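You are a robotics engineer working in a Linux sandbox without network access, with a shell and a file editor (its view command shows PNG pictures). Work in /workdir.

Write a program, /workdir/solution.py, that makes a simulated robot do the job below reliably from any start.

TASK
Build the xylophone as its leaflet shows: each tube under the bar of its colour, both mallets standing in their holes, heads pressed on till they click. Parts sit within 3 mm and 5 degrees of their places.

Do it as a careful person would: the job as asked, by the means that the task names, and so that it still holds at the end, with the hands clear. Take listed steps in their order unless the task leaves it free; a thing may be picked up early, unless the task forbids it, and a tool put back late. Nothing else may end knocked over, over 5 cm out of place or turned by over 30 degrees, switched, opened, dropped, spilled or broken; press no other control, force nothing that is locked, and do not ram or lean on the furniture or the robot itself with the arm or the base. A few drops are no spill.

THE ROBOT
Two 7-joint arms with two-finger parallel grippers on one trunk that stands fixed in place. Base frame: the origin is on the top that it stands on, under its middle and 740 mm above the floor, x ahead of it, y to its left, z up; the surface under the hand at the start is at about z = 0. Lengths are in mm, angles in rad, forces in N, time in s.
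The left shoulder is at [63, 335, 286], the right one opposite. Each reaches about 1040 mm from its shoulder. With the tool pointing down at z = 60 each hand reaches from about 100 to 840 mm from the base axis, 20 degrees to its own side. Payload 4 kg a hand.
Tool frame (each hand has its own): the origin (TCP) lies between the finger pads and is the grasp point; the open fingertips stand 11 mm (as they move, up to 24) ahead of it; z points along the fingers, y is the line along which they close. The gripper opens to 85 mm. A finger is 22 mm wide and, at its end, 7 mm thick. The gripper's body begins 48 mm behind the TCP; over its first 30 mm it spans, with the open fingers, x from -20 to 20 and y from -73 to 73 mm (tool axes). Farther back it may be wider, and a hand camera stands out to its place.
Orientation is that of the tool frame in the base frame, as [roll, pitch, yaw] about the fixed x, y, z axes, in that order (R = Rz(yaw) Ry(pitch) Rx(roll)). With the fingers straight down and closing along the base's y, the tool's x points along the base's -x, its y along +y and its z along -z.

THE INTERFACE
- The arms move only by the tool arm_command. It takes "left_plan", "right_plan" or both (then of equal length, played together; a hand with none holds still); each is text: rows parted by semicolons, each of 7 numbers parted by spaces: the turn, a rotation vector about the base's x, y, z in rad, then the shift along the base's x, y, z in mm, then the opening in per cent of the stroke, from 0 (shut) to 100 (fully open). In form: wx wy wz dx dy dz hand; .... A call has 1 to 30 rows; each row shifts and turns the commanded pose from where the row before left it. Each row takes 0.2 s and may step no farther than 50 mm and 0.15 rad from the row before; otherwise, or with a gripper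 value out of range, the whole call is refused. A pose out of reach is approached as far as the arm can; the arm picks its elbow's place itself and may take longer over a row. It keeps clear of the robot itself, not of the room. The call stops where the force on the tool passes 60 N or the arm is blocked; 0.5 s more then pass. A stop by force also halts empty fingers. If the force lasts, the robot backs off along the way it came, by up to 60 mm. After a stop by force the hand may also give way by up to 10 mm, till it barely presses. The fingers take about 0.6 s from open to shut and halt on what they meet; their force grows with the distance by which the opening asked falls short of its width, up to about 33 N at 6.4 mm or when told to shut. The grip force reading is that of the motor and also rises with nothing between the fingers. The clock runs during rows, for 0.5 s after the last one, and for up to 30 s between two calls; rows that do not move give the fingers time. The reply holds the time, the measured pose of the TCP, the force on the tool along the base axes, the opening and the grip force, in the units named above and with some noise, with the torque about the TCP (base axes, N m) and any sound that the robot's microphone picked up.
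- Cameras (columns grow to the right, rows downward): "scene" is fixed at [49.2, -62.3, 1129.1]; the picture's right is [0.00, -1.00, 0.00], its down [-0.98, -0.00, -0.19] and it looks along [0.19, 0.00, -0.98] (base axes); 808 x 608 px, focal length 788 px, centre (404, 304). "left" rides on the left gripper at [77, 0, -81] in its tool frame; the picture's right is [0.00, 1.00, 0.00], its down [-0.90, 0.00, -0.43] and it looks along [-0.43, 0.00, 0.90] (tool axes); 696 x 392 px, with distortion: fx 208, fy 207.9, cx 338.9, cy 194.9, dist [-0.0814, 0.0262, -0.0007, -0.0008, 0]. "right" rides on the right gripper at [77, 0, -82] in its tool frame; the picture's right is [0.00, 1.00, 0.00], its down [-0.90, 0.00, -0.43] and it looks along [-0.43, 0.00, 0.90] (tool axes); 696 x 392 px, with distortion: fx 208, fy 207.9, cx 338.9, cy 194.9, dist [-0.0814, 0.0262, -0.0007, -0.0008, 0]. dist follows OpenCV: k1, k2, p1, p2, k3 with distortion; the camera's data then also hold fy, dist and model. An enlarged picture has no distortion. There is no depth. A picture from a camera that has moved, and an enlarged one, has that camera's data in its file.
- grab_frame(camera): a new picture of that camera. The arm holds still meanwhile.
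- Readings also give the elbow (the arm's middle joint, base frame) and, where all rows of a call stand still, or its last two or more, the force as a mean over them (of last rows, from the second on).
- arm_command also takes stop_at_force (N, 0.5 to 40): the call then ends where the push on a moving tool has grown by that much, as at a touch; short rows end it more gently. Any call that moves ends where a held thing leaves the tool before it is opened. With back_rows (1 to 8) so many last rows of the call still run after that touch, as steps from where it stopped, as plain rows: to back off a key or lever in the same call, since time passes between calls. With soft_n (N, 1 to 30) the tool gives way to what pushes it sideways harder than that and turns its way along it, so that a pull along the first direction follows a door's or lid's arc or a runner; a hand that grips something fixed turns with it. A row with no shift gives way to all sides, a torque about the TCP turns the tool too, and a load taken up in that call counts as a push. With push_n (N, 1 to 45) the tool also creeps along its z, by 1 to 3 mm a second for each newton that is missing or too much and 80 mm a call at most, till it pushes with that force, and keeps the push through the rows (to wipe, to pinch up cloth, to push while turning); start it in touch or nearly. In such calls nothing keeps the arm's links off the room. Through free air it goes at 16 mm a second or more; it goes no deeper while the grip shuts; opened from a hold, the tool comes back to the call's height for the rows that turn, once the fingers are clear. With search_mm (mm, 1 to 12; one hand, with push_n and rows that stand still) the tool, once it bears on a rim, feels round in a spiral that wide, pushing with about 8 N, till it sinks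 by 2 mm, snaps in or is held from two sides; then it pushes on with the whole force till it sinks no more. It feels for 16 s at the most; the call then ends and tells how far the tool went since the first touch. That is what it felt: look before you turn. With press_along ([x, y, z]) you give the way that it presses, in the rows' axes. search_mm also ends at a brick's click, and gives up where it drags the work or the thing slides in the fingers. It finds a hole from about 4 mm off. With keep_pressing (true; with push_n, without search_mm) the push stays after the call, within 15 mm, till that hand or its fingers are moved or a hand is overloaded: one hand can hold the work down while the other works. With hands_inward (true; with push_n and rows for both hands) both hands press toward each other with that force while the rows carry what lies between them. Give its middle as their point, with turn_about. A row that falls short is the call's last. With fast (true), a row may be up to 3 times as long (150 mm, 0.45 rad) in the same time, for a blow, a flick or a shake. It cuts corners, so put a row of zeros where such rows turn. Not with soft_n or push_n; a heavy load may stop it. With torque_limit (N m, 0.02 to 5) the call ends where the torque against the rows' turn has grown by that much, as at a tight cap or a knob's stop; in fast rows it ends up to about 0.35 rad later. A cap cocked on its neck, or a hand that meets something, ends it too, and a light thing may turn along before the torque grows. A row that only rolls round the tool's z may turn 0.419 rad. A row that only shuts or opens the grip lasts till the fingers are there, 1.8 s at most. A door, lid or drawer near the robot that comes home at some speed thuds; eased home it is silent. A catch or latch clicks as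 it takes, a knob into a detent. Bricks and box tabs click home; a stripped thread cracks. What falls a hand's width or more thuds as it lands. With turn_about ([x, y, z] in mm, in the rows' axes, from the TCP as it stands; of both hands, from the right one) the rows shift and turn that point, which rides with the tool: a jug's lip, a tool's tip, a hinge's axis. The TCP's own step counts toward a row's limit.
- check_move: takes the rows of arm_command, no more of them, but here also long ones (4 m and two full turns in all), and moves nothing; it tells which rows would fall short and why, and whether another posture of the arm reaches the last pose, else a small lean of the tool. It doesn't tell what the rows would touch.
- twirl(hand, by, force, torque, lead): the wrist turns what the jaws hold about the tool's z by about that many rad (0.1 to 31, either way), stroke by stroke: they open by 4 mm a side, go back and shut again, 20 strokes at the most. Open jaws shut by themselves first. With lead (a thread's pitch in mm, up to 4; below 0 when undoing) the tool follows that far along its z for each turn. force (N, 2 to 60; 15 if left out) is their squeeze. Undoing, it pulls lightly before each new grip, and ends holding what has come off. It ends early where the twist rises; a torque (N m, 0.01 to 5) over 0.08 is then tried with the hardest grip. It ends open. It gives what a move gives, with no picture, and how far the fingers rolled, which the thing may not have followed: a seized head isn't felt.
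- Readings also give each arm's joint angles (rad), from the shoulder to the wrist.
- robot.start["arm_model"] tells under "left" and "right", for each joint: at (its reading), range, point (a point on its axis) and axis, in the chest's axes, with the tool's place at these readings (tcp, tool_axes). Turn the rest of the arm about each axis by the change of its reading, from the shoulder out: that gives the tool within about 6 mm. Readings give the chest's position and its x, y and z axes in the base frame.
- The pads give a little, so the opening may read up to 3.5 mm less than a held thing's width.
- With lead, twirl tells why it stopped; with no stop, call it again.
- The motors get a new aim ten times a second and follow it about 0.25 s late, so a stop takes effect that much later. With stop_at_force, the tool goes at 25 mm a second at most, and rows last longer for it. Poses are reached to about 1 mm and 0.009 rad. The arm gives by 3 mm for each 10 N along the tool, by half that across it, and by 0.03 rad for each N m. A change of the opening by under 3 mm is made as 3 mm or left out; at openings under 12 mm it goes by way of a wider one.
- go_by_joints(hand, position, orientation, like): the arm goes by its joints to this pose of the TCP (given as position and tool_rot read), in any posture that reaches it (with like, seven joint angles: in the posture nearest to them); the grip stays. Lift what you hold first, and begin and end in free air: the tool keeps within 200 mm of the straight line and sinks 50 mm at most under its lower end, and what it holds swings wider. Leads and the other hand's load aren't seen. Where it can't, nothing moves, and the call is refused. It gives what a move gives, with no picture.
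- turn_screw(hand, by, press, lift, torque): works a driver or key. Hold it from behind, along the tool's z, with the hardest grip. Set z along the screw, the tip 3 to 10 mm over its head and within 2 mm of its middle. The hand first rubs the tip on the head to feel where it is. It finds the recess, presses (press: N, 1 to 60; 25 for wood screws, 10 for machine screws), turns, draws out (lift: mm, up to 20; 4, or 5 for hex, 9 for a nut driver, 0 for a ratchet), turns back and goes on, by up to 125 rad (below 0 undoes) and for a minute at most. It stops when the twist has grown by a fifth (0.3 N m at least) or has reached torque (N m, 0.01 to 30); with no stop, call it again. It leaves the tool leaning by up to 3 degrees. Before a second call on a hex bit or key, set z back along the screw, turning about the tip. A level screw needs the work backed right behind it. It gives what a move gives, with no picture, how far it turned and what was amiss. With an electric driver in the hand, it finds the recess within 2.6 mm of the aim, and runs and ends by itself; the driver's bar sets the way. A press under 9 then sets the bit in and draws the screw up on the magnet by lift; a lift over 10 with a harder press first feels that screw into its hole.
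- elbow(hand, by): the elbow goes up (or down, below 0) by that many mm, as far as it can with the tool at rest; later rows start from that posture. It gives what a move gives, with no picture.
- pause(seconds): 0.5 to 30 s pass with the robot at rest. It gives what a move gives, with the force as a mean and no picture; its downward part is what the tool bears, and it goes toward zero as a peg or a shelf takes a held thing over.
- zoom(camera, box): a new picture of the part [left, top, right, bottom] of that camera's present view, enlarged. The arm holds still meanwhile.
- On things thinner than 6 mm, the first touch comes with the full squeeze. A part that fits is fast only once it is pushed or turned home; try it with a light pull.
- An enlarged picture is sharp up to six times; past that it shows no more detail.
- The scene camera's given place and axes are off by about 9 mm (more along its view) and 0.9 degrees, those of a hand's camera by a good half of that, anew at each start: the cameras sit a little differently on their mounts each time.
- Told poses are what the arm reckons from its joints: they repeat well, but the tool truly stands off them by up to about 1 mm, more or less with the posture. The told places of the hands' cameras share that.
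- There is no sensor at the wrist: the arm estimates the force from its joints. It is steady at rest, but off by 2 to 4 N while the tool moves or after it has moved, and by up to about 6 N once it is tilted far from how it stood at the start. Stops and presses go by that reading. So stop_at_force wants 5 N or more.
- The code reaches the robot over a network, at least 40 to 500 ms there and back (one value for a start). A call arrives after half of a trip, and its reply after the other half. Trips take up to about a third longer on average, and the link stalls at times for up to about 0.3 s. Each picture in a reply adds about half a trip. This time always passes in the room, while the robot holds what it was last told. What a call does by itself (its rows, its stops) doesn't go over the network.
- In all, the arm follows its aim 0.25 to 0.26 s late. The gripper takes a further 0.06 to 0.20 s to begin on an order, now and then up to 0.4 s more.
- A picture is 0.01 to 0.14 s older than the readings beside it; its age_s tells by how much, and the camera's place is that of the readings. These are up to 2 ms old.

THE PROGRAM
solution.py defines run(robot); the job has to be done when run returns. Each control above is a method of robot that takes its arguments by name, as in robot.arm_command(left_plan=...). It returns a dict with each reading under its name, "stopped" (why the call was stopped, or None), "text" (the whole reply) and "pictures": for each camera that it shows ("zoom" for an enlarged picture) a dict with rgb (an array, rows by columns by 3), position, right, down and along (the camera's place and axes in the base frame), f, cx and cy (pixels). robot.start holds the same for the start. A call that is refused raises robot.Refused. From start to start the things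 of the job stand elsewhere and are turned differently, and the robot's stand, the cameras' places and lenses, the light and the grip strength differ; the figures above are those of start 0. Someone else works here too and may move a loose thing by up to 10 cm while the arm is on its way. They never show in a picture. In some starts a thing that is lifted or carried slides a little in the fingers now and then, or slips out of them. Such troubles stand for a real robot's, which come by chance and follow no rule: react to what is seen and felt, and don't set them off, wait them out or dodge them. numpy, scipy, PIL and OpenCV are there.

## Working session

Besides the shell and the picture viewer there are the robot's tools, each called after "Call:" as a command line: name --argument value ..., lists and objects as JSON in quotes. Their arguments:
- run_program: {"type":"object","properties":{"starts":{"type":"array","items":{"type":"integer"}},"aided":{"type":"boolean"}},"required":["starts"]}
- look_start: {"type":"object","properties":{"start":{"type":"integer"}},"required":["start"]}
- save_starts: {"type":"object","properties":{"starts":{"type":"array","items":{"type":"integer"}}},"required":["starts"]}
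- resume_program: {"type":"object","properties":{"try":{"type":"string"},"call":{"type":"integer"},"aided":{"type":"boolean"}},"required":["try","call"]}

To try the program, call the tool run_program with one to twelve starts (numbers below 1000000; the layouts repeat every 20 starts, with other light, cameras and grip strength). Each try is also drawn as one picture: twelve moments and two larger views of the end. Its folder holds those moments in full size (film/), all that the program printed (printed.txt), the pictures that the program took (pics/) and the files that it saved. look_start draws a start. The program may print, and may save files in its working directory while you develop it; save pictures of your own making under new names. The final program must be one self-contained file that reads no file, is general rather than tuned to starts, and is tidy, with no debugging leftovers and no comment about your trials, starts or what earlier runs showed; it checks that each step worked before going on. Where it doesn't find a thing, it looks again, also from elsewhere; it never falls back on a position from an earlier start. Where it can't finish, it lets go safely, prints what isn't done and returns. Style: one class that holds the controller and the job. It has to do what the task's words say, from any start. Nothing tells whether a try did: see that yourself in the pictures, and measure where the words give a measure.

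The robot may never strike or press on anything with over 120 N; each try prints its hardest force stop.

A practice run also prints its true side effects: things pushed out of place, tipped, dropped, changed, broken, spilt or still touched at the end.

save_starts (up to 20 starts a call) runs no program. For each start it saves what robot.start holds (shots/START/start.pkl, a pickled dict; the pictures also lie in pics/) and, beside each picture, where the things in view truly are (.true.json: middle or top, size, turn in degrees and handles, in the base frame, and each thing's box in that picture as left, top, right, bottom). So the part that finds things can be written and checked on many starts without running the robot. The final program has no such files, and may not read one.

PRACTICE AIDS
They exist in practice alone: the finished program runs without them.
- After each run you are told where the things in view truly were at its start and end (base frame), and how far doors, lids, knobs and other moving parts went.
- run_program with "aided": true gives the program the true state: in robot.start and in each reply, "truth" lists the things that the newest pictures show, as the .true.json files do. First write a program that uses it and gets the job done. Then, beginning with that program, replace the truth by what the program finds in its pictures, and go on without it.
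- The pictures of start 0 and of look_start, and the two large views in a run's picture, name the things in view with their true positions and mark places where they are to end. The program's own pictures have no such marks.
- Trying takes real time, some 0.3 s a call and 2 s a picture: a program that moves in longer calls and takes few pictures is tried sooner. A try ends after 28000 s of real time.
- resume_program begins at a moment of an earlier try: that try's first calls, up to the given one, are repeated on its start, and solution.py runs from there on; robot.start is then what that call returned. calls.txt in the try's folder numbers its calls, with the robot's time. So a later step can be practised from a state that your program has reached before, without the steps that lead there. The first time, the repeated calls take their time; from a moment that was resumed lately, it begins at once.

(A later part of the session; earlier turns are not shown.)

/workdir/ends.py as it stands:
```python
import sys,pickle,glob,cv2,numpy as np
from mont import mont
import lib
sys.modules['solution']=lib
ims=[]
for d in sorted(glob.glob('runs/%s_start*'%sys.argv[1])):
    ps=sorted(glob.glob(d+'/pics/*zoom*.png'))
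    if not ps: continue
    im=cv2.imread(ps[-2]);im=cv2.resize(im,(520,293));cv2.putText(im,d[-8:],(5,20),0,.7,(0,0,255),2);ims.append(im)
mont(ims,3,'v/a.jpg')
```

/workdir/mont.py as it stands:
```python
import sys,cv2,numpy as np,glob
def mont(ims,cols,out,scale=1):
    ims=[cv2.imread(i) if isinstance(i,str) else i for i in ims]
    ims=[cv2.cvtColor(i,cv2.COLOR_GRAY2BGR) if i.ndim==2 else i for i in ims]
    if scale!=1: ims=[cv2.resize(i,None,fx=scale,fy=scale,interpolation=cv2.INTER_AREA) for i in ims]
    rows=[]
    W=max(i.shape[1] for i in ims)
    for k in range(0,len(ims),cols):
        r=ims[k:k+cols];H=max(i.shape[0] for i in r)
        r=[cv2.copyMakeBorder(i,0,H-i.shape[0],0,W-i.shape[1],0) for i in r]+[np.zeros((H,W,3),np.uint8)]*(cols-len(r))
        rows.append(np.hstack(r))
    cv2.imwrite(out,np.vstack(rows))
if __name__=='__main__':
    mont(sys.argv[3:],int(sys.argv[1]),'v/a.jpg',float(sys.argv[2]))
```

Call:
run_program --starts '[1010,1011,1012,1013,1014,1015,1016,1017,1018,1019,1024]'

```text
start 1010: the program ran to its end; ended at 612 s after 415 calls; force stops 0; side effects: none; picture: runs/037_start1010/film.png
truly, at the start (base frame, mm): red resonator tube middle [551.0, -389.0, 37.0], turned -80.0 degrees; red-dot bar middle [398.0, 287.0, 6.0], turned -93.0 degrees; orange resonator tube middle [453.0, -203.0, 33.0], turned 138.0 degrees; orange-dot bar middle [363.0, 178.0, 6.0], turned -84.0 degrees; yellow resonator tube middle [476.0, -117.0, 29.0], turned 105.0 degrees; yellow-dot bar middle [195.0, 255.0, 6.0], turned -107.0 degrees; green resonator tube middle [381.0, -194.0, 24.0], turned 165.0 degrees; green-dot bar middle [397.0, 232.0, 6.0], turned -91.0 degrees; blue resonator tube middle [312.0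, -186.0, 21.0], turned 81.0 degrees; blue-dot bar middle [474.0, 385.0, 6.0], turned 83.0 degrees; mallet stick middle [408.0, -326.0, 19.0], turned -90.0 degrees; mallet stick middle [408.0, -374.0, 19.0], turned -90.0 degrees; mallet head middle [200.0, -53.0, 12.0], turned -30.0 degrees; mallet head middle [551.0, -269.0, 12.0], turned 163.0 degrees; stick rest middle [408.0, -350.0, 10.0], turned -90.0 degrees; xylophone leaflet middle [632.0, -10.0, 133.0], turned -90.0 degrees
truly, at the end (base frame, mm): red resonator tube middle [379.0, 95.0, 51.0], turned -18.0 degrees; red-dot bar middle [379.0, 95.0, 100.0], turned -90.0 degrees; orange resonator tube middle [378.0, 53.0, 55.0], turned 135.0 degrees; orange-dot bar middle [378.0, 53.0, 100.0], turned -90.0 degrees; yellow resonator tube middle [378.0, 11.0, 59.0], turned 59.0 degrees; yellow-dot bar middle [379.0, 11.0, 100.0], turned -90.0 degrees; green resonator tube middle [379.0, -32.0, 64.0], turned 165.0 degrees; green-dot bar middle [378.0, -31.0, 100.0], turned -90.0 degrees; blue resonator tube middle [378.0, -72.0, 67.0], turned 127.0 degrees; blue-dot bar middle [379.0, -73.0, 100.0], turned 90.0 degrees; mallet stick middle [410.0, -124.0, 116.0], turned 176.0 degrees; mallet stick middle [347.0, -124.0, 116.0], turned 151.0 degrees; mallet head middle [347.0, -124.0, 199.0], turned -60.0 degrees; mallet head middle [410.0, -124.0, 199.0], turned 118.0 degrees; brown pizza-style box right front ear middle [127.0, -601.0, 2.0], turned to -0.0 degrees (shut 90.0, open 0.0); brown pizza-style box right side middle [127.0, -703.0, 2.0], turned to 0.0 degrees (shut 90.0, open 0.0)
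truly, parts that move: brown pizza-style box right front ear turns from 90 (shut) to 0 (open) degrees: -0 at the start, -0 to -0 on the way, -0 at the end; brown pizza-style box right side turns from 90 (shut) to 0 (open) degrees: 0 at the start, 0 to 0 on the way, 0 at the end; brown pizza-style box left front ear turns from 90 (shut) to 0 (open) degrees: -0 at the start, -0 to -0 on the way, -0 at the end; brown pizza-style box front wall turns from 90 (shut) to 0 (open) degrees: -0 at the start, -0 to -0 on the way, -0 at the end; brown pizza-style box wall top turns from 90 (shut) to 0 (open) degrees: -0 at the start, -0 to -0 on the way, -0 at the end; brown pizza-style box inner wall turns from 90 (shut) to 0 (open) degrees: -0 at the start, -0 to -0 on the way, -0 at the end
The xylophone is built.

start 1011: the program ran to its end; ended at 616 s after 411 calls; force stops 0; side effects: none; picture: runs/037_start1011/film.png
truly, at the start (base frame, mm): red resonator tube middle [415.0, -562.0, 37.0], turned 70.0 degrees; red-dot bar middle [433.0, -58.0, 6.0], turned -92.0 degrees; orange resonator tube middle [224.0, -474.0, 33.0], turned 17.0 degrees; orange-dot bar middle [331.0, -183.0, 6.0], turned -86.0 degrees; yellow resonator tube middle [144.0, -550.0, 29.0], turned 117.0 degrees; yellow-dot bar middle [295.0, 65.0, 6.0], turned -89.0 degrees; green resonator tube middle [243.0, -704.0, 24.0], turned 77.0 degrees; green-dot bar middle [341.0, -107.0, 6.0], turned -92.0 degrees; blue resonator tube middle [506.0, -722.0, 21.0], turned -171.0 degrees; blue-dot bar middle [354.0, 7.0, 6.0], turned -86.0 degrees; mallet stick middle [369.0, -669.0, 19.0], turned -89.0 degrees; mallet stick middle [370.0, -718.0, 19.0], turned -89.0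 degrees; mallet head middle [294.0, -545.0, 12.0], turned 176.0 degrees; mallet head middle [343.0, -581.0, 12.0], turned 131.0 degrees; xylophone leaflet middle [582.0, -360.0, 133.0], turned -90.0 degrees; stick rest middle [369.0, -693.0, 10.0], turned -89.0 degrees
truly, at the end (base frame, mm): red resonator tube middle [329.0, -256.0, 51.0], turned 162.0 degrees; red-dot bar middle [329.0, -255.0, 100.0], turned -90.0 degrees; orange resonator tube middle [328.0, -298.0, 55.0], turned 107.0 degrees; orange-dot bar middle [329.0, -298.0, 100.0], turned -90.0 degrees; yellow resonator tube middle [328.0, -339.0, 59.0], turned 117.0 degrees; yellow-dot bar middle [329.0, -339.0, 100.0], turned -90.0 degrees; green resonator tube middle [328.0, -381.0, 64.0], turned 90.0 degrees; green-dot bar middle [329.0, -381.0, 100.0], turned -91.0 degrees; blue resonator tube middle [328.0, -423.0, 67.0], turned -155.0 degrees; blue-dot bar middle [328.0, -424.0, 100.0], turned -90.0 degrees; mallet stick middle [361.0, -476.0, 116.0], turned 45.0 degrees; mallet stick middle [296.0, -475.0, 116.0], turned 5.0 degrees; mallet head middle [296.0, -475.0, 199.0], turned 176.0 degrees; mallet head middle [361.0, -476.0, 199.0], turned -137.0 degrees
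truly, parts that move: brown pizza-style box inner wall turns from 90 (shut) to 0 (open) degrees: -0 at the start, -0 to -0 on the way, -0 at the end; brown pizza-style box left front ear turns from 90 (shut) to 0 (open) degrees: -0 at the start, -0 to -0 on the way, -0 at the end
Setback: the green bar is not where it was.
The xylophone is built.

start 1012: the program ran to its end; ended at 771 s after 397 calls; force stops 0; side effects: none; picture: runs/037_start1012/film.png
truly, at the start (base frame, mm): red resonator tube middle [183.0, -208.0, 37.0], turned 95.0 degrees; red-dot bar middle [329.0, 197.0, 6.0], turned 95.0 degrees; orange resonator tube middle [229.0, -439.0, 33.0], turned -84.0 degrees; orange-dot bar middle [341.0, 66.0, 6.0], turned -95.0 degrees; yellow resonator tube middle [191.0, -303.0, 29.0], turned -40.0 degrees; yellow-dot bar middle [451.0, 319.0, 6.0], turned -79.0 degrees; green resonator tube middle [250.0, -254.0, 24.0], turned -134.0 degrees; green-dot bar middle [365.0, 133.0, 6.0], turned -92.0 degrees; blue resonator tube middle [488.0, -295.0, 21.0], turned -96.0 degrees; blue-dot bar middle [398.0, 249.0, 6.0], turned -89.0 degrees; mallet stick middle [432.0, -427.0, 19.0], turned -83.0 degrees; mallet stick middle [439.0, -476.0, 19.0], turned -83.0 degrees; mallet head middle [241.0, -136.0, 12.0], turned 157.0 degrees; mallet head middle [420.0, -337.0, 12.0], turned -137.0 degrees; stick rest middle [435.0, -452.0, 10.0], turned -83.0 degrees; xylophone frame middle [378.0, -110.0, 57.0], turned -90.0 degrees
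truly, at the end (base frame, mm): red resonator tube middle [378.0, -5.0, 51.0], turned 137.0 degrees; red-dot bar middle [378.0, -5.0, 100.0], turned 90.0 degrees; orange resonator tube middle [378.0, -47.0, 55.0], turned 7.0 degrees; orange-dot bar middle [378.0, -47.0, 100.0], turned -90.0 degrees; yellow resonator tube middle [379.0, -89.0, 59.0], turned -8.0 degrees; yellow-dot bar middle [379.0, -89.0, 100.0], turned -90.0 degrees; green resonator tube middle [379.0, -131.0, 64.0], turned -119.0 degrees; green-dot bar middle [378.0, -131.0, 100.0], turned -90.0 degrees; blue resonator tube middle [379.0, -173.0, 67.0], turned -67.0 degrees; blue-dot bar middle [378.0, -173.0, 100.0], turned -90.0 degrees; mallet stick middle [346.0, -225.0, 116.0], turned 176.0 degrees; mallet stick middle [411.0, -225.0, 116.0], turned 44.0 degrees; mallet head middle [346.0, -225.0, 199.0], turned 38.0 degrees; mallet head middle [411.0, -225.0, 199.0], turned -122.0 degrees; brown pizza-style box right front ear middle [127.0, -701.0, 2.0], turned to -0.0 degrees (shut 90.0, open 0.0); brown pizza-style box inner wall middle [245.0, -641.0, 2.0], turned to -0.0 degrees (shut 90.0, open 0.0)
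truly, parts that move: brown pizza-style box right front ear turns from 90 (shut) to 0 (open) degrees: -0 at the start, -0 to -0 on the way, -0 at the end; brown pizza-style box inner wall turns from 90 (shut) to 0 (open) degrees: -0 at the start, -0 to -0 on the way, -0 at the end; brown pizza-style box left front ear turns from 90 (shut) to 0 (open) degrees: -0 at the start, -0 to -0 on the way, -0 at the end
The xylophone is built.

start 1013: the program ran to its end; ended at 618 s after 404 calls; force stops 0; side effects: none; picture: runs/037_start1013/film.png
truly, at the start (base frame, mm): red resonator tube middle [434.0, -199.0, 37.0], turned -28.0 degrees; red-dot bar middle [419.0, 301.0, 6.0], turned -89.0 degrees; orange resonator tube middle [487.0, -93.0, 33.0], turned 131.0 degrees; orange-dot bar middle [200.0, 99.0, 6.0], turned -61.0 degrees; yellow resonator tube middle [169.0, -140.0, 29.0], turned 32.0 degrees; yellow-dot bar middle [364.0, 423.0, 6.0], turned -83.0 degrees; green resonator tube middle [230.0, -107.0, 24.0], turned 178.0 degrees; green-dot bar middle [290.0, 234.0, 6.0], turned -84.0 degrees; blue resonator tube middle [372.0, -325.0, 21.0], turned 12.0 degrees; blue-dot bar middle [371.0, 360.0, 6.0], turned -88.0 degrees; mallet stick middle [511.0, -331.0, 19.0], turned -88.0 degrees; mallet stick middle [512.0, -380.0, 19.0], turned -88.0 degrees; mallet head middle [278.0, -275.0, 12.0], turned 76.0 degrees; mallet head middle [341.0, -197.0, 12.0], turned 46.0 degrees; xylophone leaflet middle [630.0, 9.0, 133.0], turned -90.0 degrees; xylophone frame middle [378.0, -10.0, 57.0], turned -90.0 degrees
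truly, at the end (base frame, mm): red resonator tube middle [378.0, 95.0, 51.0], turned 15.0 degrees; red-dot bar middle [379.0, 96.0, 100.0], turned -90.0 degrees; orange resonator tube middle [378.0, 53.0, 55.0], turned 164.0 degrees; orange-dot bar middle [378.0, 54.0, 100.0], turned -90.0 degrees; yellow resonator tube middle [378.0, 11.0, 59.0], turned -87.0 degrees; yellow-dot bar middle [378.0, 12.0, 100.0], turned -90.0 degrees; green resonator tube middle [379.0, -31.0, 64.0], turned -164.0 degrees; green-dot bar middle [377.0, -30.0, 100.0], turned -90.0 degrees; blue resonator tube middle [379.0, -73.0, 67.0], turned 46.0 degrees; blue-dot bar middle [377.0, -72.0, 100.0], turned -90.0 degrees; mallet stick middle [346.0, -125.0, 116.0], turned 40.0 degrees; mallet stick middle [410.0, -125.0, 116.0], turned 30.0 degrees; mallet head middle [410.0, -125.0, 199.0], turned 91.0 degrees; mallet head middle [346.0, -125.0, 199.0], turned -149.0 degrees; brown pizza-style box right front ear middle [127.0, -601.0, 2.0], turned to -0.0 degrees (shut 90.0, open 0.0); brown pizza-style box right side middle [127.0, -703.0, 2.0], turned to 0.0 degrees (shut 90.0, open 0.0)
truly, parts that move: brown pizza-style box right front ear turns from 90 (shut) to 0 (open) degrees: -0 at the start, -0 to -0 on the way, -0 at the end; brown pizza-style box right side turns from 90 (shut) to 0 (open) degrees: 0 at the start, 0 to 0 on the way, 0 at the end; brown pizza-style box left front ear turns from 90 (shut) to 0 (open) degrees: -0 at the start, -0 to -0 on the way, -0 at the end; brown pizza-style box front wall turns from 90 (shut) to 0 (open) degrees: -0 at the start, -0 to -0 on the way, -0 at the end; brown pizza-style box wall top turns from 90 (shut) to 0 (open)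 degrees: -0 at the start, -0 to -0 on the way, -0 at the end; brown pizza-style box inner wall turns from 90 (shut) to 0 (open) degrees: -0 at the start, -0 to -0 on the way, -0 at the end
The xylophone is built.

start 1014: the program ran to its end; ended at 826 s after 467 calls; force stops 0; side effects: none; picture: runs/037_start1014/film.png
truly, at the start (base frame, mm): red resonator tube middle [436.0, -755.0, 37.0], turned -68.0 degrees; red-dot bar middle [246.0, -170.0, 6.0], turned 89.0 degrees; orange resonator tube middle [369.0, -719.0, 33.0], turned 77.0 degrees; orange-dot bar middle [252.0, -277.0, 6.0], turned -94.0 degrees; yellow resonator tube middle [75.0, -511.0, 29.0], turned 173.0 degrees; yellow-dot bar middle [322.0, -44.0, 6.0], turned -90.0 degrees; green resonator tube middle [-4.0, -602.0, 24.0], turned 108.0 degrees; green-dot bar middle [269.0, -219.0, 6.0], turned -91.0 degrees; blue resonator tube middle [113.0, -561.0, 21.0], turned -96.0 degrees; blue-dot bar middle [135.0, -87.0, 6.0], turned 103.0 degrees; mallet stick middle [213.0, -752.0, 19.0], turned -119.0 degrees; mallet stick middle [190.0, -795.0, 19.0], turned -119.0 degrees; mallet head middle [333.0, -820.0, 12.0], turned -154.0 degrees; mallet head middle [310.0, -673.0, 12.0], turned 2.0 degrees; stick rest middle [201.0, -774.0, 10.0], turned -119.0 degrees; blue patch lead middle [332.0, 79.0, 3.0]
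truly, at the end (base frame, mm): red resonator tube middle [228.0, -355.0, 51.0], turned 84.0 degrees; red-dot bar middle [229.0, -355.0, 100.0], turned 90.0 degrees; orange resonator tube middle [228.0, -397.0, 55.0], turned 63.0 degrees; orange-dot bar middle [229.0, -398.0, 100.0], turned -90.0 degrees; yellow resonator tube middle [229.0, -439.0, 59.0], turned -70.0 degrees; yellow-dot bar middle [229.0, -439.0, 100.0], turned -90.0 degrees; green resonator tube middle [228.0, -482.0, 64.0], turned 169.0 degrees; green-dot bar middle [229.0, -480.0, 100.0], turned -90.0 degrees; blue resonator tube middle [228.0, -523.0, 67.0], turned -94.0 degrees; blue-dot bar middle [229.0, -524.0, 100.0], turned 90.0 degrees; mallet stick middle [196.0, -575.0, 116.0], turned 25.0 degrees; mallet stick middle [260.0, -576.0, 116.0], turned 48.0 degrees; mallet head middle [260.0, -576.0, 199.0], turned -139.0 degrees; mallet head middle [196.0, -576.0, 199.0], turned 17.0 degrees; xylophone frame middle [228.0, -460.0, 57.0], turned -90.0 degrees; stick rest middle [201.0, -774.0, 10.0], turned -119.0 degrees
truly, parts that move: brown pizza-style box inner wall turns from 90 (shut) to 0 (open) degrees: -0 at the start, -0 to -0 on the way, -0 at the end; brown pizza-style box wall top turns from 90 (shut) to 0 (open) degrees: -0 at the start, -0 to -0 on the way, -0 at the end; brown pizza-style box left front ear turns from 90 (shut) to 0 (open) degrees: -0 at the start, -0 to -0 on the way, -0 at the end
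The xylophone is built.

start 1015: the program ran to its end; ended at 657 s after 406 calls; force stops 0; side effects: none; picture: runs/037_start1015/film.png
truly, at the start (base frame, mm): red resonator tube middle [485.0, -371.0, 37.0], turned -52.0 degrees; red-dot bar middle [349.0, 242.0, 6.0], turned -88.0 degrees; orange resonator tube middle [151.0, -329.0, 33.0], turned -93.0 degrees; orange-dot bar middle [349.0, 119.0, 6.0], turned -87.0 degrees; yellow resonator tube middle [328.0, -314.0, 29.0], turned -97.0 degrees; yellow-dot bar middle [331.0, 376.0, 6.0], turned 95.0 degrees; green resonator tube middle [212.0, -112.0, 24.0], turned 151.0 degrees; green-dot bar middle [277.0, 185.0, 6.0], turned -83.0 degrees; blue resonator tube middle [395.0, -270.0, 21.0], turned 176.0 degrees; blue-dot bar middle [323.0, 300.0, 6.0], turned -85.0 degrees; mallet stick middle [357.0, -376.0, 19.0], turned -86.0 degrees; mallet stick middle [361.0, -424.0, 19.0], turned -86.0 degrees; mallet head middle [233.0, -406.0, 12.0], turned -89.0 degrees; mallet head middle [132.0, -174.0, 12.0], turned 37.0 degrees; xylophone leaflet middle [562.0, -60.0, 133.0], turned -91.0 degrees; xylophone frame middle [328.0, -60.0, 57.0], turned -90.0 degrees
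truly, at the end (base frame, mm): red resonator tube middle [328.0, 45.0, 51.0], turned 11.0 degrees; red-dot bar middle [329.0, 45.0, 100.0], turned -90.0 degrees; orange resonator tube middle [328.0, 3.0, 55.0], turned -8.0 degrees; orange-dot bar middle [329.0, 3.0, 100.0], turned -90.0 degrees; yellow resonator tube middle [328.0, -39.0, 59.0], turned 130.0 degrees; yellow-dot bar middle [328.0, -40.0, 100.0], turned 90.0 degrees; green resonator tube middle [328.0, -81.0, 64.0], turned 122.0 degrees; green-dot bar middle [328.0, -80.0, 100.0], turned -90.0 degrees; blue resonator tube middle [328.0, -123.0, 67.0], turned -155.0 degrees; blue-dot bar middle [329.0, -123.0, 100.0], turned -89.0 degrees; mallet stick middle [296.0, -174.0, 116.0], turned 176.0 degrees; mallet stick middle [360.0, -175.0, 116.0], turned 137.0 degrees; mallet head middle [296.0, -174.0, 199.0], turned -29.0 degrees; mallet head middle [359.0, -175.0, 199.0], turned 5.0 degrees; brown pizza-style box front wall middle [195.0, -650.0, 2.0], turned to -0.0 degrees (shut 90.0, open 0.0); brown pizza-style box wall top middle [195.0, -620.0, 2.0], turned to -0.0 degrees (shut 90.0, open 0.0)
truly, parts that move: brown pizza-style box front wall turns from 90 (shut) to 0 (open) degrees: -0 at the start, -0 to -0 on the way, -0 at the end; brown pizza-style box wall top turns from 90 (shut) to 0 (open) degrees: -0 at the start, -0 to -0 on the way, -0 at the end; brown pizza-style box left front ear turns from 90 (shut) to 0 (open) degrees: -0 at the start, -0 to -0 on the way, -0 at the end; brown pizza-style box inner wall turns from 90 (shut) to 0 (open) degrees: -0 at the start, -0 to -0 on the way, -0 at the end
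The xylophone is built.

start 1016: the program ran to its end; ended at 612 s after 416 calls; force stops 0; side effects: none; picture: runs/037_start1016/film.png
truly, at the start (base frame, mm): red resonator tube middle [197.0, -358.0, 37.0], turned 76.0 degrees; red-dot bar middle [425.0, -67.0, 6.0], turned -92.0 degrees; orange resonator tube middle [491.0, -586.0, 33.0], turned 61.0 degrees; orange-dot bar middle [376.0, -168.0, 6.0], turned -94.0 degrees; yellow resonator tube middle [487.0, -400.0, 29.0], turned 156.0 degrees; yellow-dot bar middle [488.0, 63.0, 6.0], turned -82.0 degrees; green resonator tube middle [157.0, -706.0, 24.0], turned -9.0 degrees; green-dot bar middle [398.0, -117.0, 6.0], turned -91.0 degrees; blue resonator tube middle [198.0, -559.0, 21.0], turned 158.0 degrees; blue-dot bar middle [294.0, 12.0, 6.0], turned -73.0 degrees; mallet stick middle [400.0, -671.0, 19.0], turned -93.0 degrees; mallet stick middle [397.0, -720.0, 19.0], turned -93.0 degrees; mallet head middle [402.0, -552.0, 12.0], turned 178.0 degrees; mallet head middle [266.0, -411.0, 12.0], turned -9.0 degrees; xylophone frame middle [378.0, -360.0, 57.0], turned -90.0 degrees; stick rest middle [399.0, -696.0, 10.0], turned -93.0 degrees
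truly, at the end (base frame, mm): red resonator tube middle [378.0, -254.0, 51.0], turned -148.0 degrees; red-dot bar middle [379.0, -254.0, 100.0], turned -90.0 degrees; orange resonator tube middle [378.0, -297.0, 55.0], turned 152.0 degrees; orange-dot bar middle [379.0, -297.0, 100.0], turned 90.0 degrees; yellow resonator tube middle [378.0, -338.0, 59.0], turned 109.0 degrees; yellow-dot bar middle [378.0, -339.0, 100.0], turned -90.0 degrees; green resonator tube middle [379.0, -381.0, 64.0], turned 7.0 degrees; green-dot bar middle [378.0, -381.0, 100.0], turned -90.0 degrees; blue resonator tube middle [378.0, -423.0, 67.0], turned -155.0 degrees; blue-dot bar middle [378.0, -423.0, 100.0], turned -90.0 degrees; mallet stick middle [347.0, -475.0, 116.0], turned 28.0 degrees; mallet stick middle [411.0, -475.0, 116.0], turned 109.0 degrees; mallet head middle [411.0, -475.0, 199.0], turned 133.0 degrees; mallet head middle [347.0, -475.0, 199.0], turned 81.0 degrees
truly, parts that move: brown pizza-style box inner wall turns from 90 (shut) to 0 (open) degrees: -0 at the start, -0 to -0 on the way, -0 at the end; brown pizza-style box wall top turns from 90 (shut) to 0 (open) degrees: -0 at the start, -0 to -0 on the way, -0 at the end; brown pizza-style box left front ear turns from 90 (shut) to 0 (open) degrees: -0 at the start, -0 to -0 on the way, -0 at the end
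The xylophone is built.

start 1017: the program ran to its end; ended at 614 s after 403 calls; force stops 0; side effects: none; picture: runs/037_start1017/film.png
truly, at the start (base frame, mm): red resonator tube middle [505.0, -246.0, 37.0], turned 76.0 degrees; red-dot bar middle [446.0, 293.0, 6.0], turned -94.0 degrees; orange resonator tube middle [489.0, 40.0, 33.0], turned 148.0 degrees; orange-dot bar middle [221.0, 162.0, 6.0], turned -87.0 degrees; yellow resonator tube middle [231.0, 6.0, 29.0], turned 109.0 degrees; yellow-dot bar middle [309.0, 435.0, 6.0], turned -94.0 degrees; green resonator tube middle [118.0, -220.0, 24.0], turned 98.0 degrees; green-dot bar middle [388.0, 227.0, 6.0], turned -95.0 degrees; blue resonator tube middle [373.0, -222.0, 21.0], turned -46.0 degrees; blue-dot bar middle [368.0, 371.0, 6.0], turned -98.0 degrees; mallet stick middle [405.0, -306.0, 19.0], turned -87.0 degrees; mallet stick middle [407.0, -354.0, 19.0], turned -88.0 degrees; mallet head middle [495.0, -79.0, 12.0], turned 43.0 degrees; mallet head middle [498.0, -152.0, 12.0], turned -118.0 degrees; xylophone frame middle [378.0, -10.0, 57.0], turned -90.0 degrees; xylophone leaflet middle [634.0, -29.0, 133.0], turned -90.0 degrees
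truly, at the end (base frame, mm): red resonator tube middle [378.0, 95.0, 51.0], turned 120.0 degrees; red-dot bar middle [378.0, 95.0, 100.0], turned -91.0 degrees; orange resonator tube middle [378.0, 53.0, 55.0], turned 177.0 degrees; orange-dot bar middle [379.0, 53.0, 100.0], turned -90.0 degrees; yellow resonator tube middle [378.0, 11.0, 59.0], turned 105.0 degrees; yellow-dot bar middle [379.0, 11.0, 100.0], turned -90.0 degrees; green resonator tube middle [379.0, -31.0, 64.0], turned 72.0 degrees; green-dot bar middle [379.0, -30.0, 100.0], turned -90.0 degrees; blue resonator tube middle [379.0, -73.0, 67.0], turned -16.0 degrees; blue-dot bar middle [379.0, -73.0, 100.0], turned -90.0 degrees; mallet stick middle [347.0, -125.0, 116.0], turned 178.0 degrees; mallet stick middle [411.0, -124.0, 116.0], turned 155.0 degrees; mallet head middle [347.0, -124.0, 199.0], turned 119.0 degrees; mallet head middle [411.0, -124.0, 199.0], turned -116.0 degrees; brown pizza-style box right front ear middle [127.0, -601.0, 2.0], turned to -0.0 degrees (shut 90.0, open 0.0); yellow plug middle [223.0, 624.0, 6.0], turned 148.0 degrees
truly, parts that move: brown pizza-style box right front ear turns from 90 (shut) to 0 (open) degrees: -0 at the start, -0 to -0 on the way, -0 at the end; brown pizza-style box right side turns from 90 (shut) to 0 (open) degrees: 0 at the start, 0 to 0 on the way, 0 at the end; brown pizza-style box left front ear turns from 90 (shut) to 0 (open) degrees: -0 at the start, -0 to -0 on the way, -0 at the end; brown pizza-style box front wall turns from 90 (shut) to 0 (open) degrees: -0 at the start, -0 to -0 on the way, -0 at the end; brown pizza-style box wall top turns from 90 (shut) to 0 (open) degrees: -0 at the start, -0 to -0 on the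 way, -0 at the end; brown pizza-style box inner wall turns from 90 (shut) to 0 (open) degrees: -0 at the start, -0 to -0 on the way, -0 at the end
The xylophone is built.

start 1018: the program ran to its end; ended at 626 s after 398 calls; force stops 0; side effects: none; picture: runs/037_start1018/film.png
truly, at the start (base frame, mm): red resonator tube middle [220.0, -579.0, 37.0], turned -120.0 degrees; red-dot bar middle [414.0, -66.0, 6.0], turned -94.0 degrees; orange resonator tube middle [432.0, -294.0, 33.0], turned 137.0 degrees; orange-dot bar middle [348.0, -175.0, 6.0], turned -91.0 degrees; yellow resonator tube middle [528.0, -613.0, 29.0], turned -107.0 degrees; yellow-dot bar middle [399.0, 84.0, 6.0], turned -87.0 degrees; green resonator tube middle [454.0, -767.0, 24.0], turned -32.0 degrees; green-dot bar middle [366.0, -122.0, 6.0], turned -86.0 degrees; blue resonator tube middle [373.0, -583.0, 21.0], turned 74.0 degrees; blue-dot bar middle [242.0, -6.0, 6.0], turned -84.0 degrees; mallet stick middle [382.0, -654.0, 19.0], turned -92.0 degrees; mallet stick middle [380.0, -702.0, 19.0], turned -93.0 degrees; mallet head middle [274.0, -549.0, 12.0], turned -103.0 degrees; mallet head middle [429.0, -512.0, 12.0], turned -32.0 degrees; stick rest middle [381.0, -678.0, 10.0], turned -93.0 degrees; brown pizza-style box inner wall middle [195.0, -891.0, 2.0], turned to -0.0 degrees (shut 90.0, open 0.0)
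truly, at the end (base frame, mm): red resonator tube middle [328.0, -256.0, 51.0], turned 10.0 degrees; red-dot bar middle [329.0, -255.0, 100.0], turned -90.0 degrees; orange resonator tube middle [329.0, -297.0, 55.0], turned 75.0 degrees; orange-dot bar middle [329.0, -297.0, 100.0], turned -90.0 degrees; yellow resonator tube middle [328.0, -339.0, 59.0], turned -92.0 degrees; yellow-dot bar middle [329.0, -339.0, 100.0], turned -90.0 degrees; green resonator tube middle [329.0, -382.0, 64.0], turned -44.0 degrees; green-dot bar middle [328.0, -381.0, 100.0], turned -90.0 degrees; blue resonator tube middle [328.0, -423.0, 67.0], turned 104.0 degrees; blue-dot bar middle [329.0, -423.0, 100.0], turned -90.0 degrees; mallet stick middle [297.0, -475.0, 116.0], turned 28.0 degrees; mallet stick middle [361.0, -475.0, 116.0], turned 19.0 degrees; mallet head middle [361.0, -475.0, 199.0], turned -73.0 degrees; mallet head middle [297.0, -475.0, 199.0], turned 44.0 degrees
truly, parts that move: brown pizza-style box inner wall turns from 90 (shut) to 0 (open) degrees: -0 at the start, -0 to -0 on the way, -0 at the end; brown pizza-style box left front ear turns from 90 (shut) to 0 (open) degrees: -0 at the start, -0 to -0 on the way, -0 at the end
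The xylophone is built.

start 1019: the program ran to its end; ended at 754 s after 432 calls; force stops 0; side effects: none; picture: runs/037_start1019/film.png
truly, at the start (base frame, mm): red resonator tube middle [347.0, -208.0, 37.0], turned 143.0 degrees; red-dot bar middle [377.0, 293.0, 6.0], turned -92.0 degrees; orange resonator tube middle [219.0, 57.0, 33.0], turned 89.0 degrees; orange-dot bar middle [494.0, 86.0, 6.0], turned 10.0 degrees; yellow resonator tube middle [194.0, -271.0, 29.0], turned 144.0 degrees; yellow-dot bar middle [418.0, 417.0, 6.0], turned -86.0 degrees; green resonator tube middle [285.0, -279.0, 24.0], turned -34.0 degrees; green-dot bar middle [214.0, 181.0, 6.0], turned 70.0 degrees; blue resonator tube middle [157.0, -117.0, 21.0], turned -37.0 degrees; blue-dot bar middle [406.0, 354.0, 6.0], turned -80.0 degrees; mallet stick middle [461.0, -294.0, 19.0], turned -108.0 degrees; mallet stick middle [446.0, -340.0, 19.0], turned -108.0 degrees; mallet head middle [421.0, -221.0, 12.0], turned 159.0 degrees; mallet head middle [265.0, -344.0, 12.0], turned 165.0 degrees; xylophone leaflet middle [634.0, 37.0, 133.0], turned -90.0 degrees; stick rest middle [453.0, -317.0, 10.0], turned -108.0 degrees
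truly, at the end (base frame, mm): red resonator tube middle [378.0, 96.0, 51.0], turned 140.0 degrees; red-dot bar middle [377.0, 96.0, 100.0], turned -90.0 degrees; orange resonator tube middle [378.0, 53.0, 55.0], turned 89.0 degrees; orange-dot bar middle [378.0, 53.0, 100.0], turned 90.0 degrees; yellow resonator tube middle [377.0, 11.0, 59.0], turned 67.0 degrees; yellow-dot bar middle [378.0, 11.0, 100.0], turned -90.0 degrees; green resonator tube middle [378.0, -30.0, 64.0], turned -14.0 degrees; green-dot bar middle [378.0, -32.0, 100.0], turned -90.0 degrees; blue resonator tube middle [378.0, -73.0, 67.0], turned 11.0 degrees; blue-dot bar middle [378.0, -73.0, 100.0], turned -90.0 degrees; mallet stick middle [410.0, -125.0, 116.0], turned 70.0 degrees; mallet stick middle [346.0, -125.0, 116.0], turned 153.0 degrees; mallet head middle [410.0, -125.0, 199.0], turned 160.0 degrees; mallet head middle [346.0, -125.0, 199.0], turned 120.0 degrees; yellow plug middle [223.0, 624.0, 6.0], turned 148.0 degrees; brown pizza-style box right front ear middle [127.0, -601.0, 2.0], turned to -0.0 degrees (shut 90.0, open 0.0)
truly, parts that move: brown pizza-style box right front ear turns from 90 (shut) to 0 (open) degrees: -0 at the start, -0 to -0 on the way, -0 at the end; brown pizza-style box right side turns from 90 (shut) to 0 (open) degrees: 0 at the start, 0 to 0 on the way, 0 at the end; brown pizza-style box left front ear turns from 90 (shut) to 0 (open) degrees: -0 at the start, -0 to -0 on the way, -0 at the end; brown pizza-style box front wall turns from 90 (shut) to 0 (open) degrees: -0 at the start, -0 to -0 on the way, -0 at the end; brown pizza-style box wall top turns from 90 (shut) to 0 (open) degrees: -0 at the start, -0 to -0 on the way,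 -0 at the end; brown pizza-style box inner wall turns from 90 (shut) to 0 (open) degrees: -0 at the start, -0 to -0 on the way, -0 at the end
Setback: the first head is not where it was.
The xylophone is built.

start 1024: the program ran to its end; ended at 650 s after 408 calls; force stops 0; side effects: none; picture: runs/037_start1024/film.png
truly, at the start (base frame, mm): red resonator tube middle [432.0, -223.0, 37.0], turned 6.0 degrees; red-dot bar middle [357.0, 345.0, 6.0], turned -93.0 degrees; orange resonator tube middle [358.0, -235.0, 33.0], turned 99.0 degrees; orange-dot bar middle [82.0, 120.0, 6.0], turned 112.0 degrees; yellow resonator tube middle [223.0, 101.0, 29.0], turned 71.0 degrees; yellow-dot bar middle [478.0, 469.0, 6.0], turned -84.0 degrees; green resonator tube middle [368.0, -154.0, 24.0], turned -15.0 degrees; green-dot bar middle [255.0, 239.0, 6.0], turned 116.0 degrees; blue resonator tube middle [129.0, 20.0, 21.0], turned -148.0 degrees; blue-dot bar middle [267.0, 432.0, 6.0], turned -64.0 degrees; mallet stick middle [411.0, -297.0, 19.0], turned -96.0 degrees; mallet stick middle [406.0, -345.0, 19.0], turned -96.0 degrees; mallet head middle [186.0, -115.0, 12.0], turned -112.0 degrees; mallet head middle [236.0, -147.0, 12.0], turned -107.0 degrees; xylophone leaflet middle [570.0, 52.0, 133.0], turned -89.0 degrees; xylophone frame middle [328.0, 40.0, 57.0], turned -90.0 degrees
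truly, at the end (base frame, mm): red resonator tube middle [329.0, 145.0, 51.0], turned 7.0 degrees; red-dot bar middle [329.0, 145.0, 100.0], turned -90.0 degrees; orange resonator tube middle [328.0, 103.0, 55.0], turned 100.0 degrees; orange-dot bar middle [329.0, 103.0, 100.0], turned 90.0 degrees; yellow resonator tube middle [328.0, 61.0, 59.0], turned 25.0 degrees; yellow-dot bar middle [329.0, 62.0, 100.0], turned -90.0 degrees; green resonator tube middle [328.0, 19.0, 64.0], turned -15.0 degrees; green-dot bar middle [329.0, 19.0, 100.0], turned 89.0 degrees; blue resonator tube middle [328.0, -23.0, 67.0], turned -105.0 degrees; blue-dot bar middle [329.0, -23.0, 100.0], turned -90.0 degrees; mallet stick middle [297.0, -75.0, 116.0], turned 41.0 degrees; mallet stick middle [361.0, -75.0, 116.0], turned 34.0 degrees; mallet head middle [361.0, -75.0, 199.0], turned -157.0 degrees; mallet head middle [297.0, -75.0, 199.0], turned -168.0 degrees; yellow plug middle [173.0, 674.0, 6.0], turned 148.0 degrees; brown pizza-style box middle [195.0, -653.0, 2.0], turned -180.0 degrees
truly, parts that move: brown pizza-style box front wall turns from 90 (shut) to 0 (open) degrees: -0 at the start, -0 to -0 on the way, -0 at the end; brown pizza-style box left side turns from 90 (shut) to 0 (open) degrees: 0 at the start, 0 to 0 on the way, 0 at the end; brown pizza-style box left front ear turns from 90 (shut) to 0 (open) degrees: -0 at the start, -0 to -0 on the way, -0 at the end
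The xylophone is built.
```

```bash
cd /workdir && python ends.py 037; ls runs/037_start1010; for d in runs/037_*; do echo $d $(grep -c -i snap $d/calls.txt) $(grep -c -i thud $d/calls.txt); done; head -5 runs/037_start1010/calls.txt | cut -c1-200
```

```text
calls.txt
film
film.png
pics
printed.txt
solution.py
runs/037_start1010 0 0
runs/037_start1011 0 0
runs/037_start1012 0 0
runs/037_start1013 0 0
runs/037_start1014 0 0
runs/037_start1015 0 0
runs/037_start1016 0 0
runs/037_start1017 0 0
runs/037_start1018 0 0
runs/037_start1019 0 0
runs/037_start1024 0 0
1 1.2 s arm_command
2 2.6 s arm_command
3 10.4 s go_by_joints
4 18.8 s go_by_joints
5 19.5 s arm_command
```

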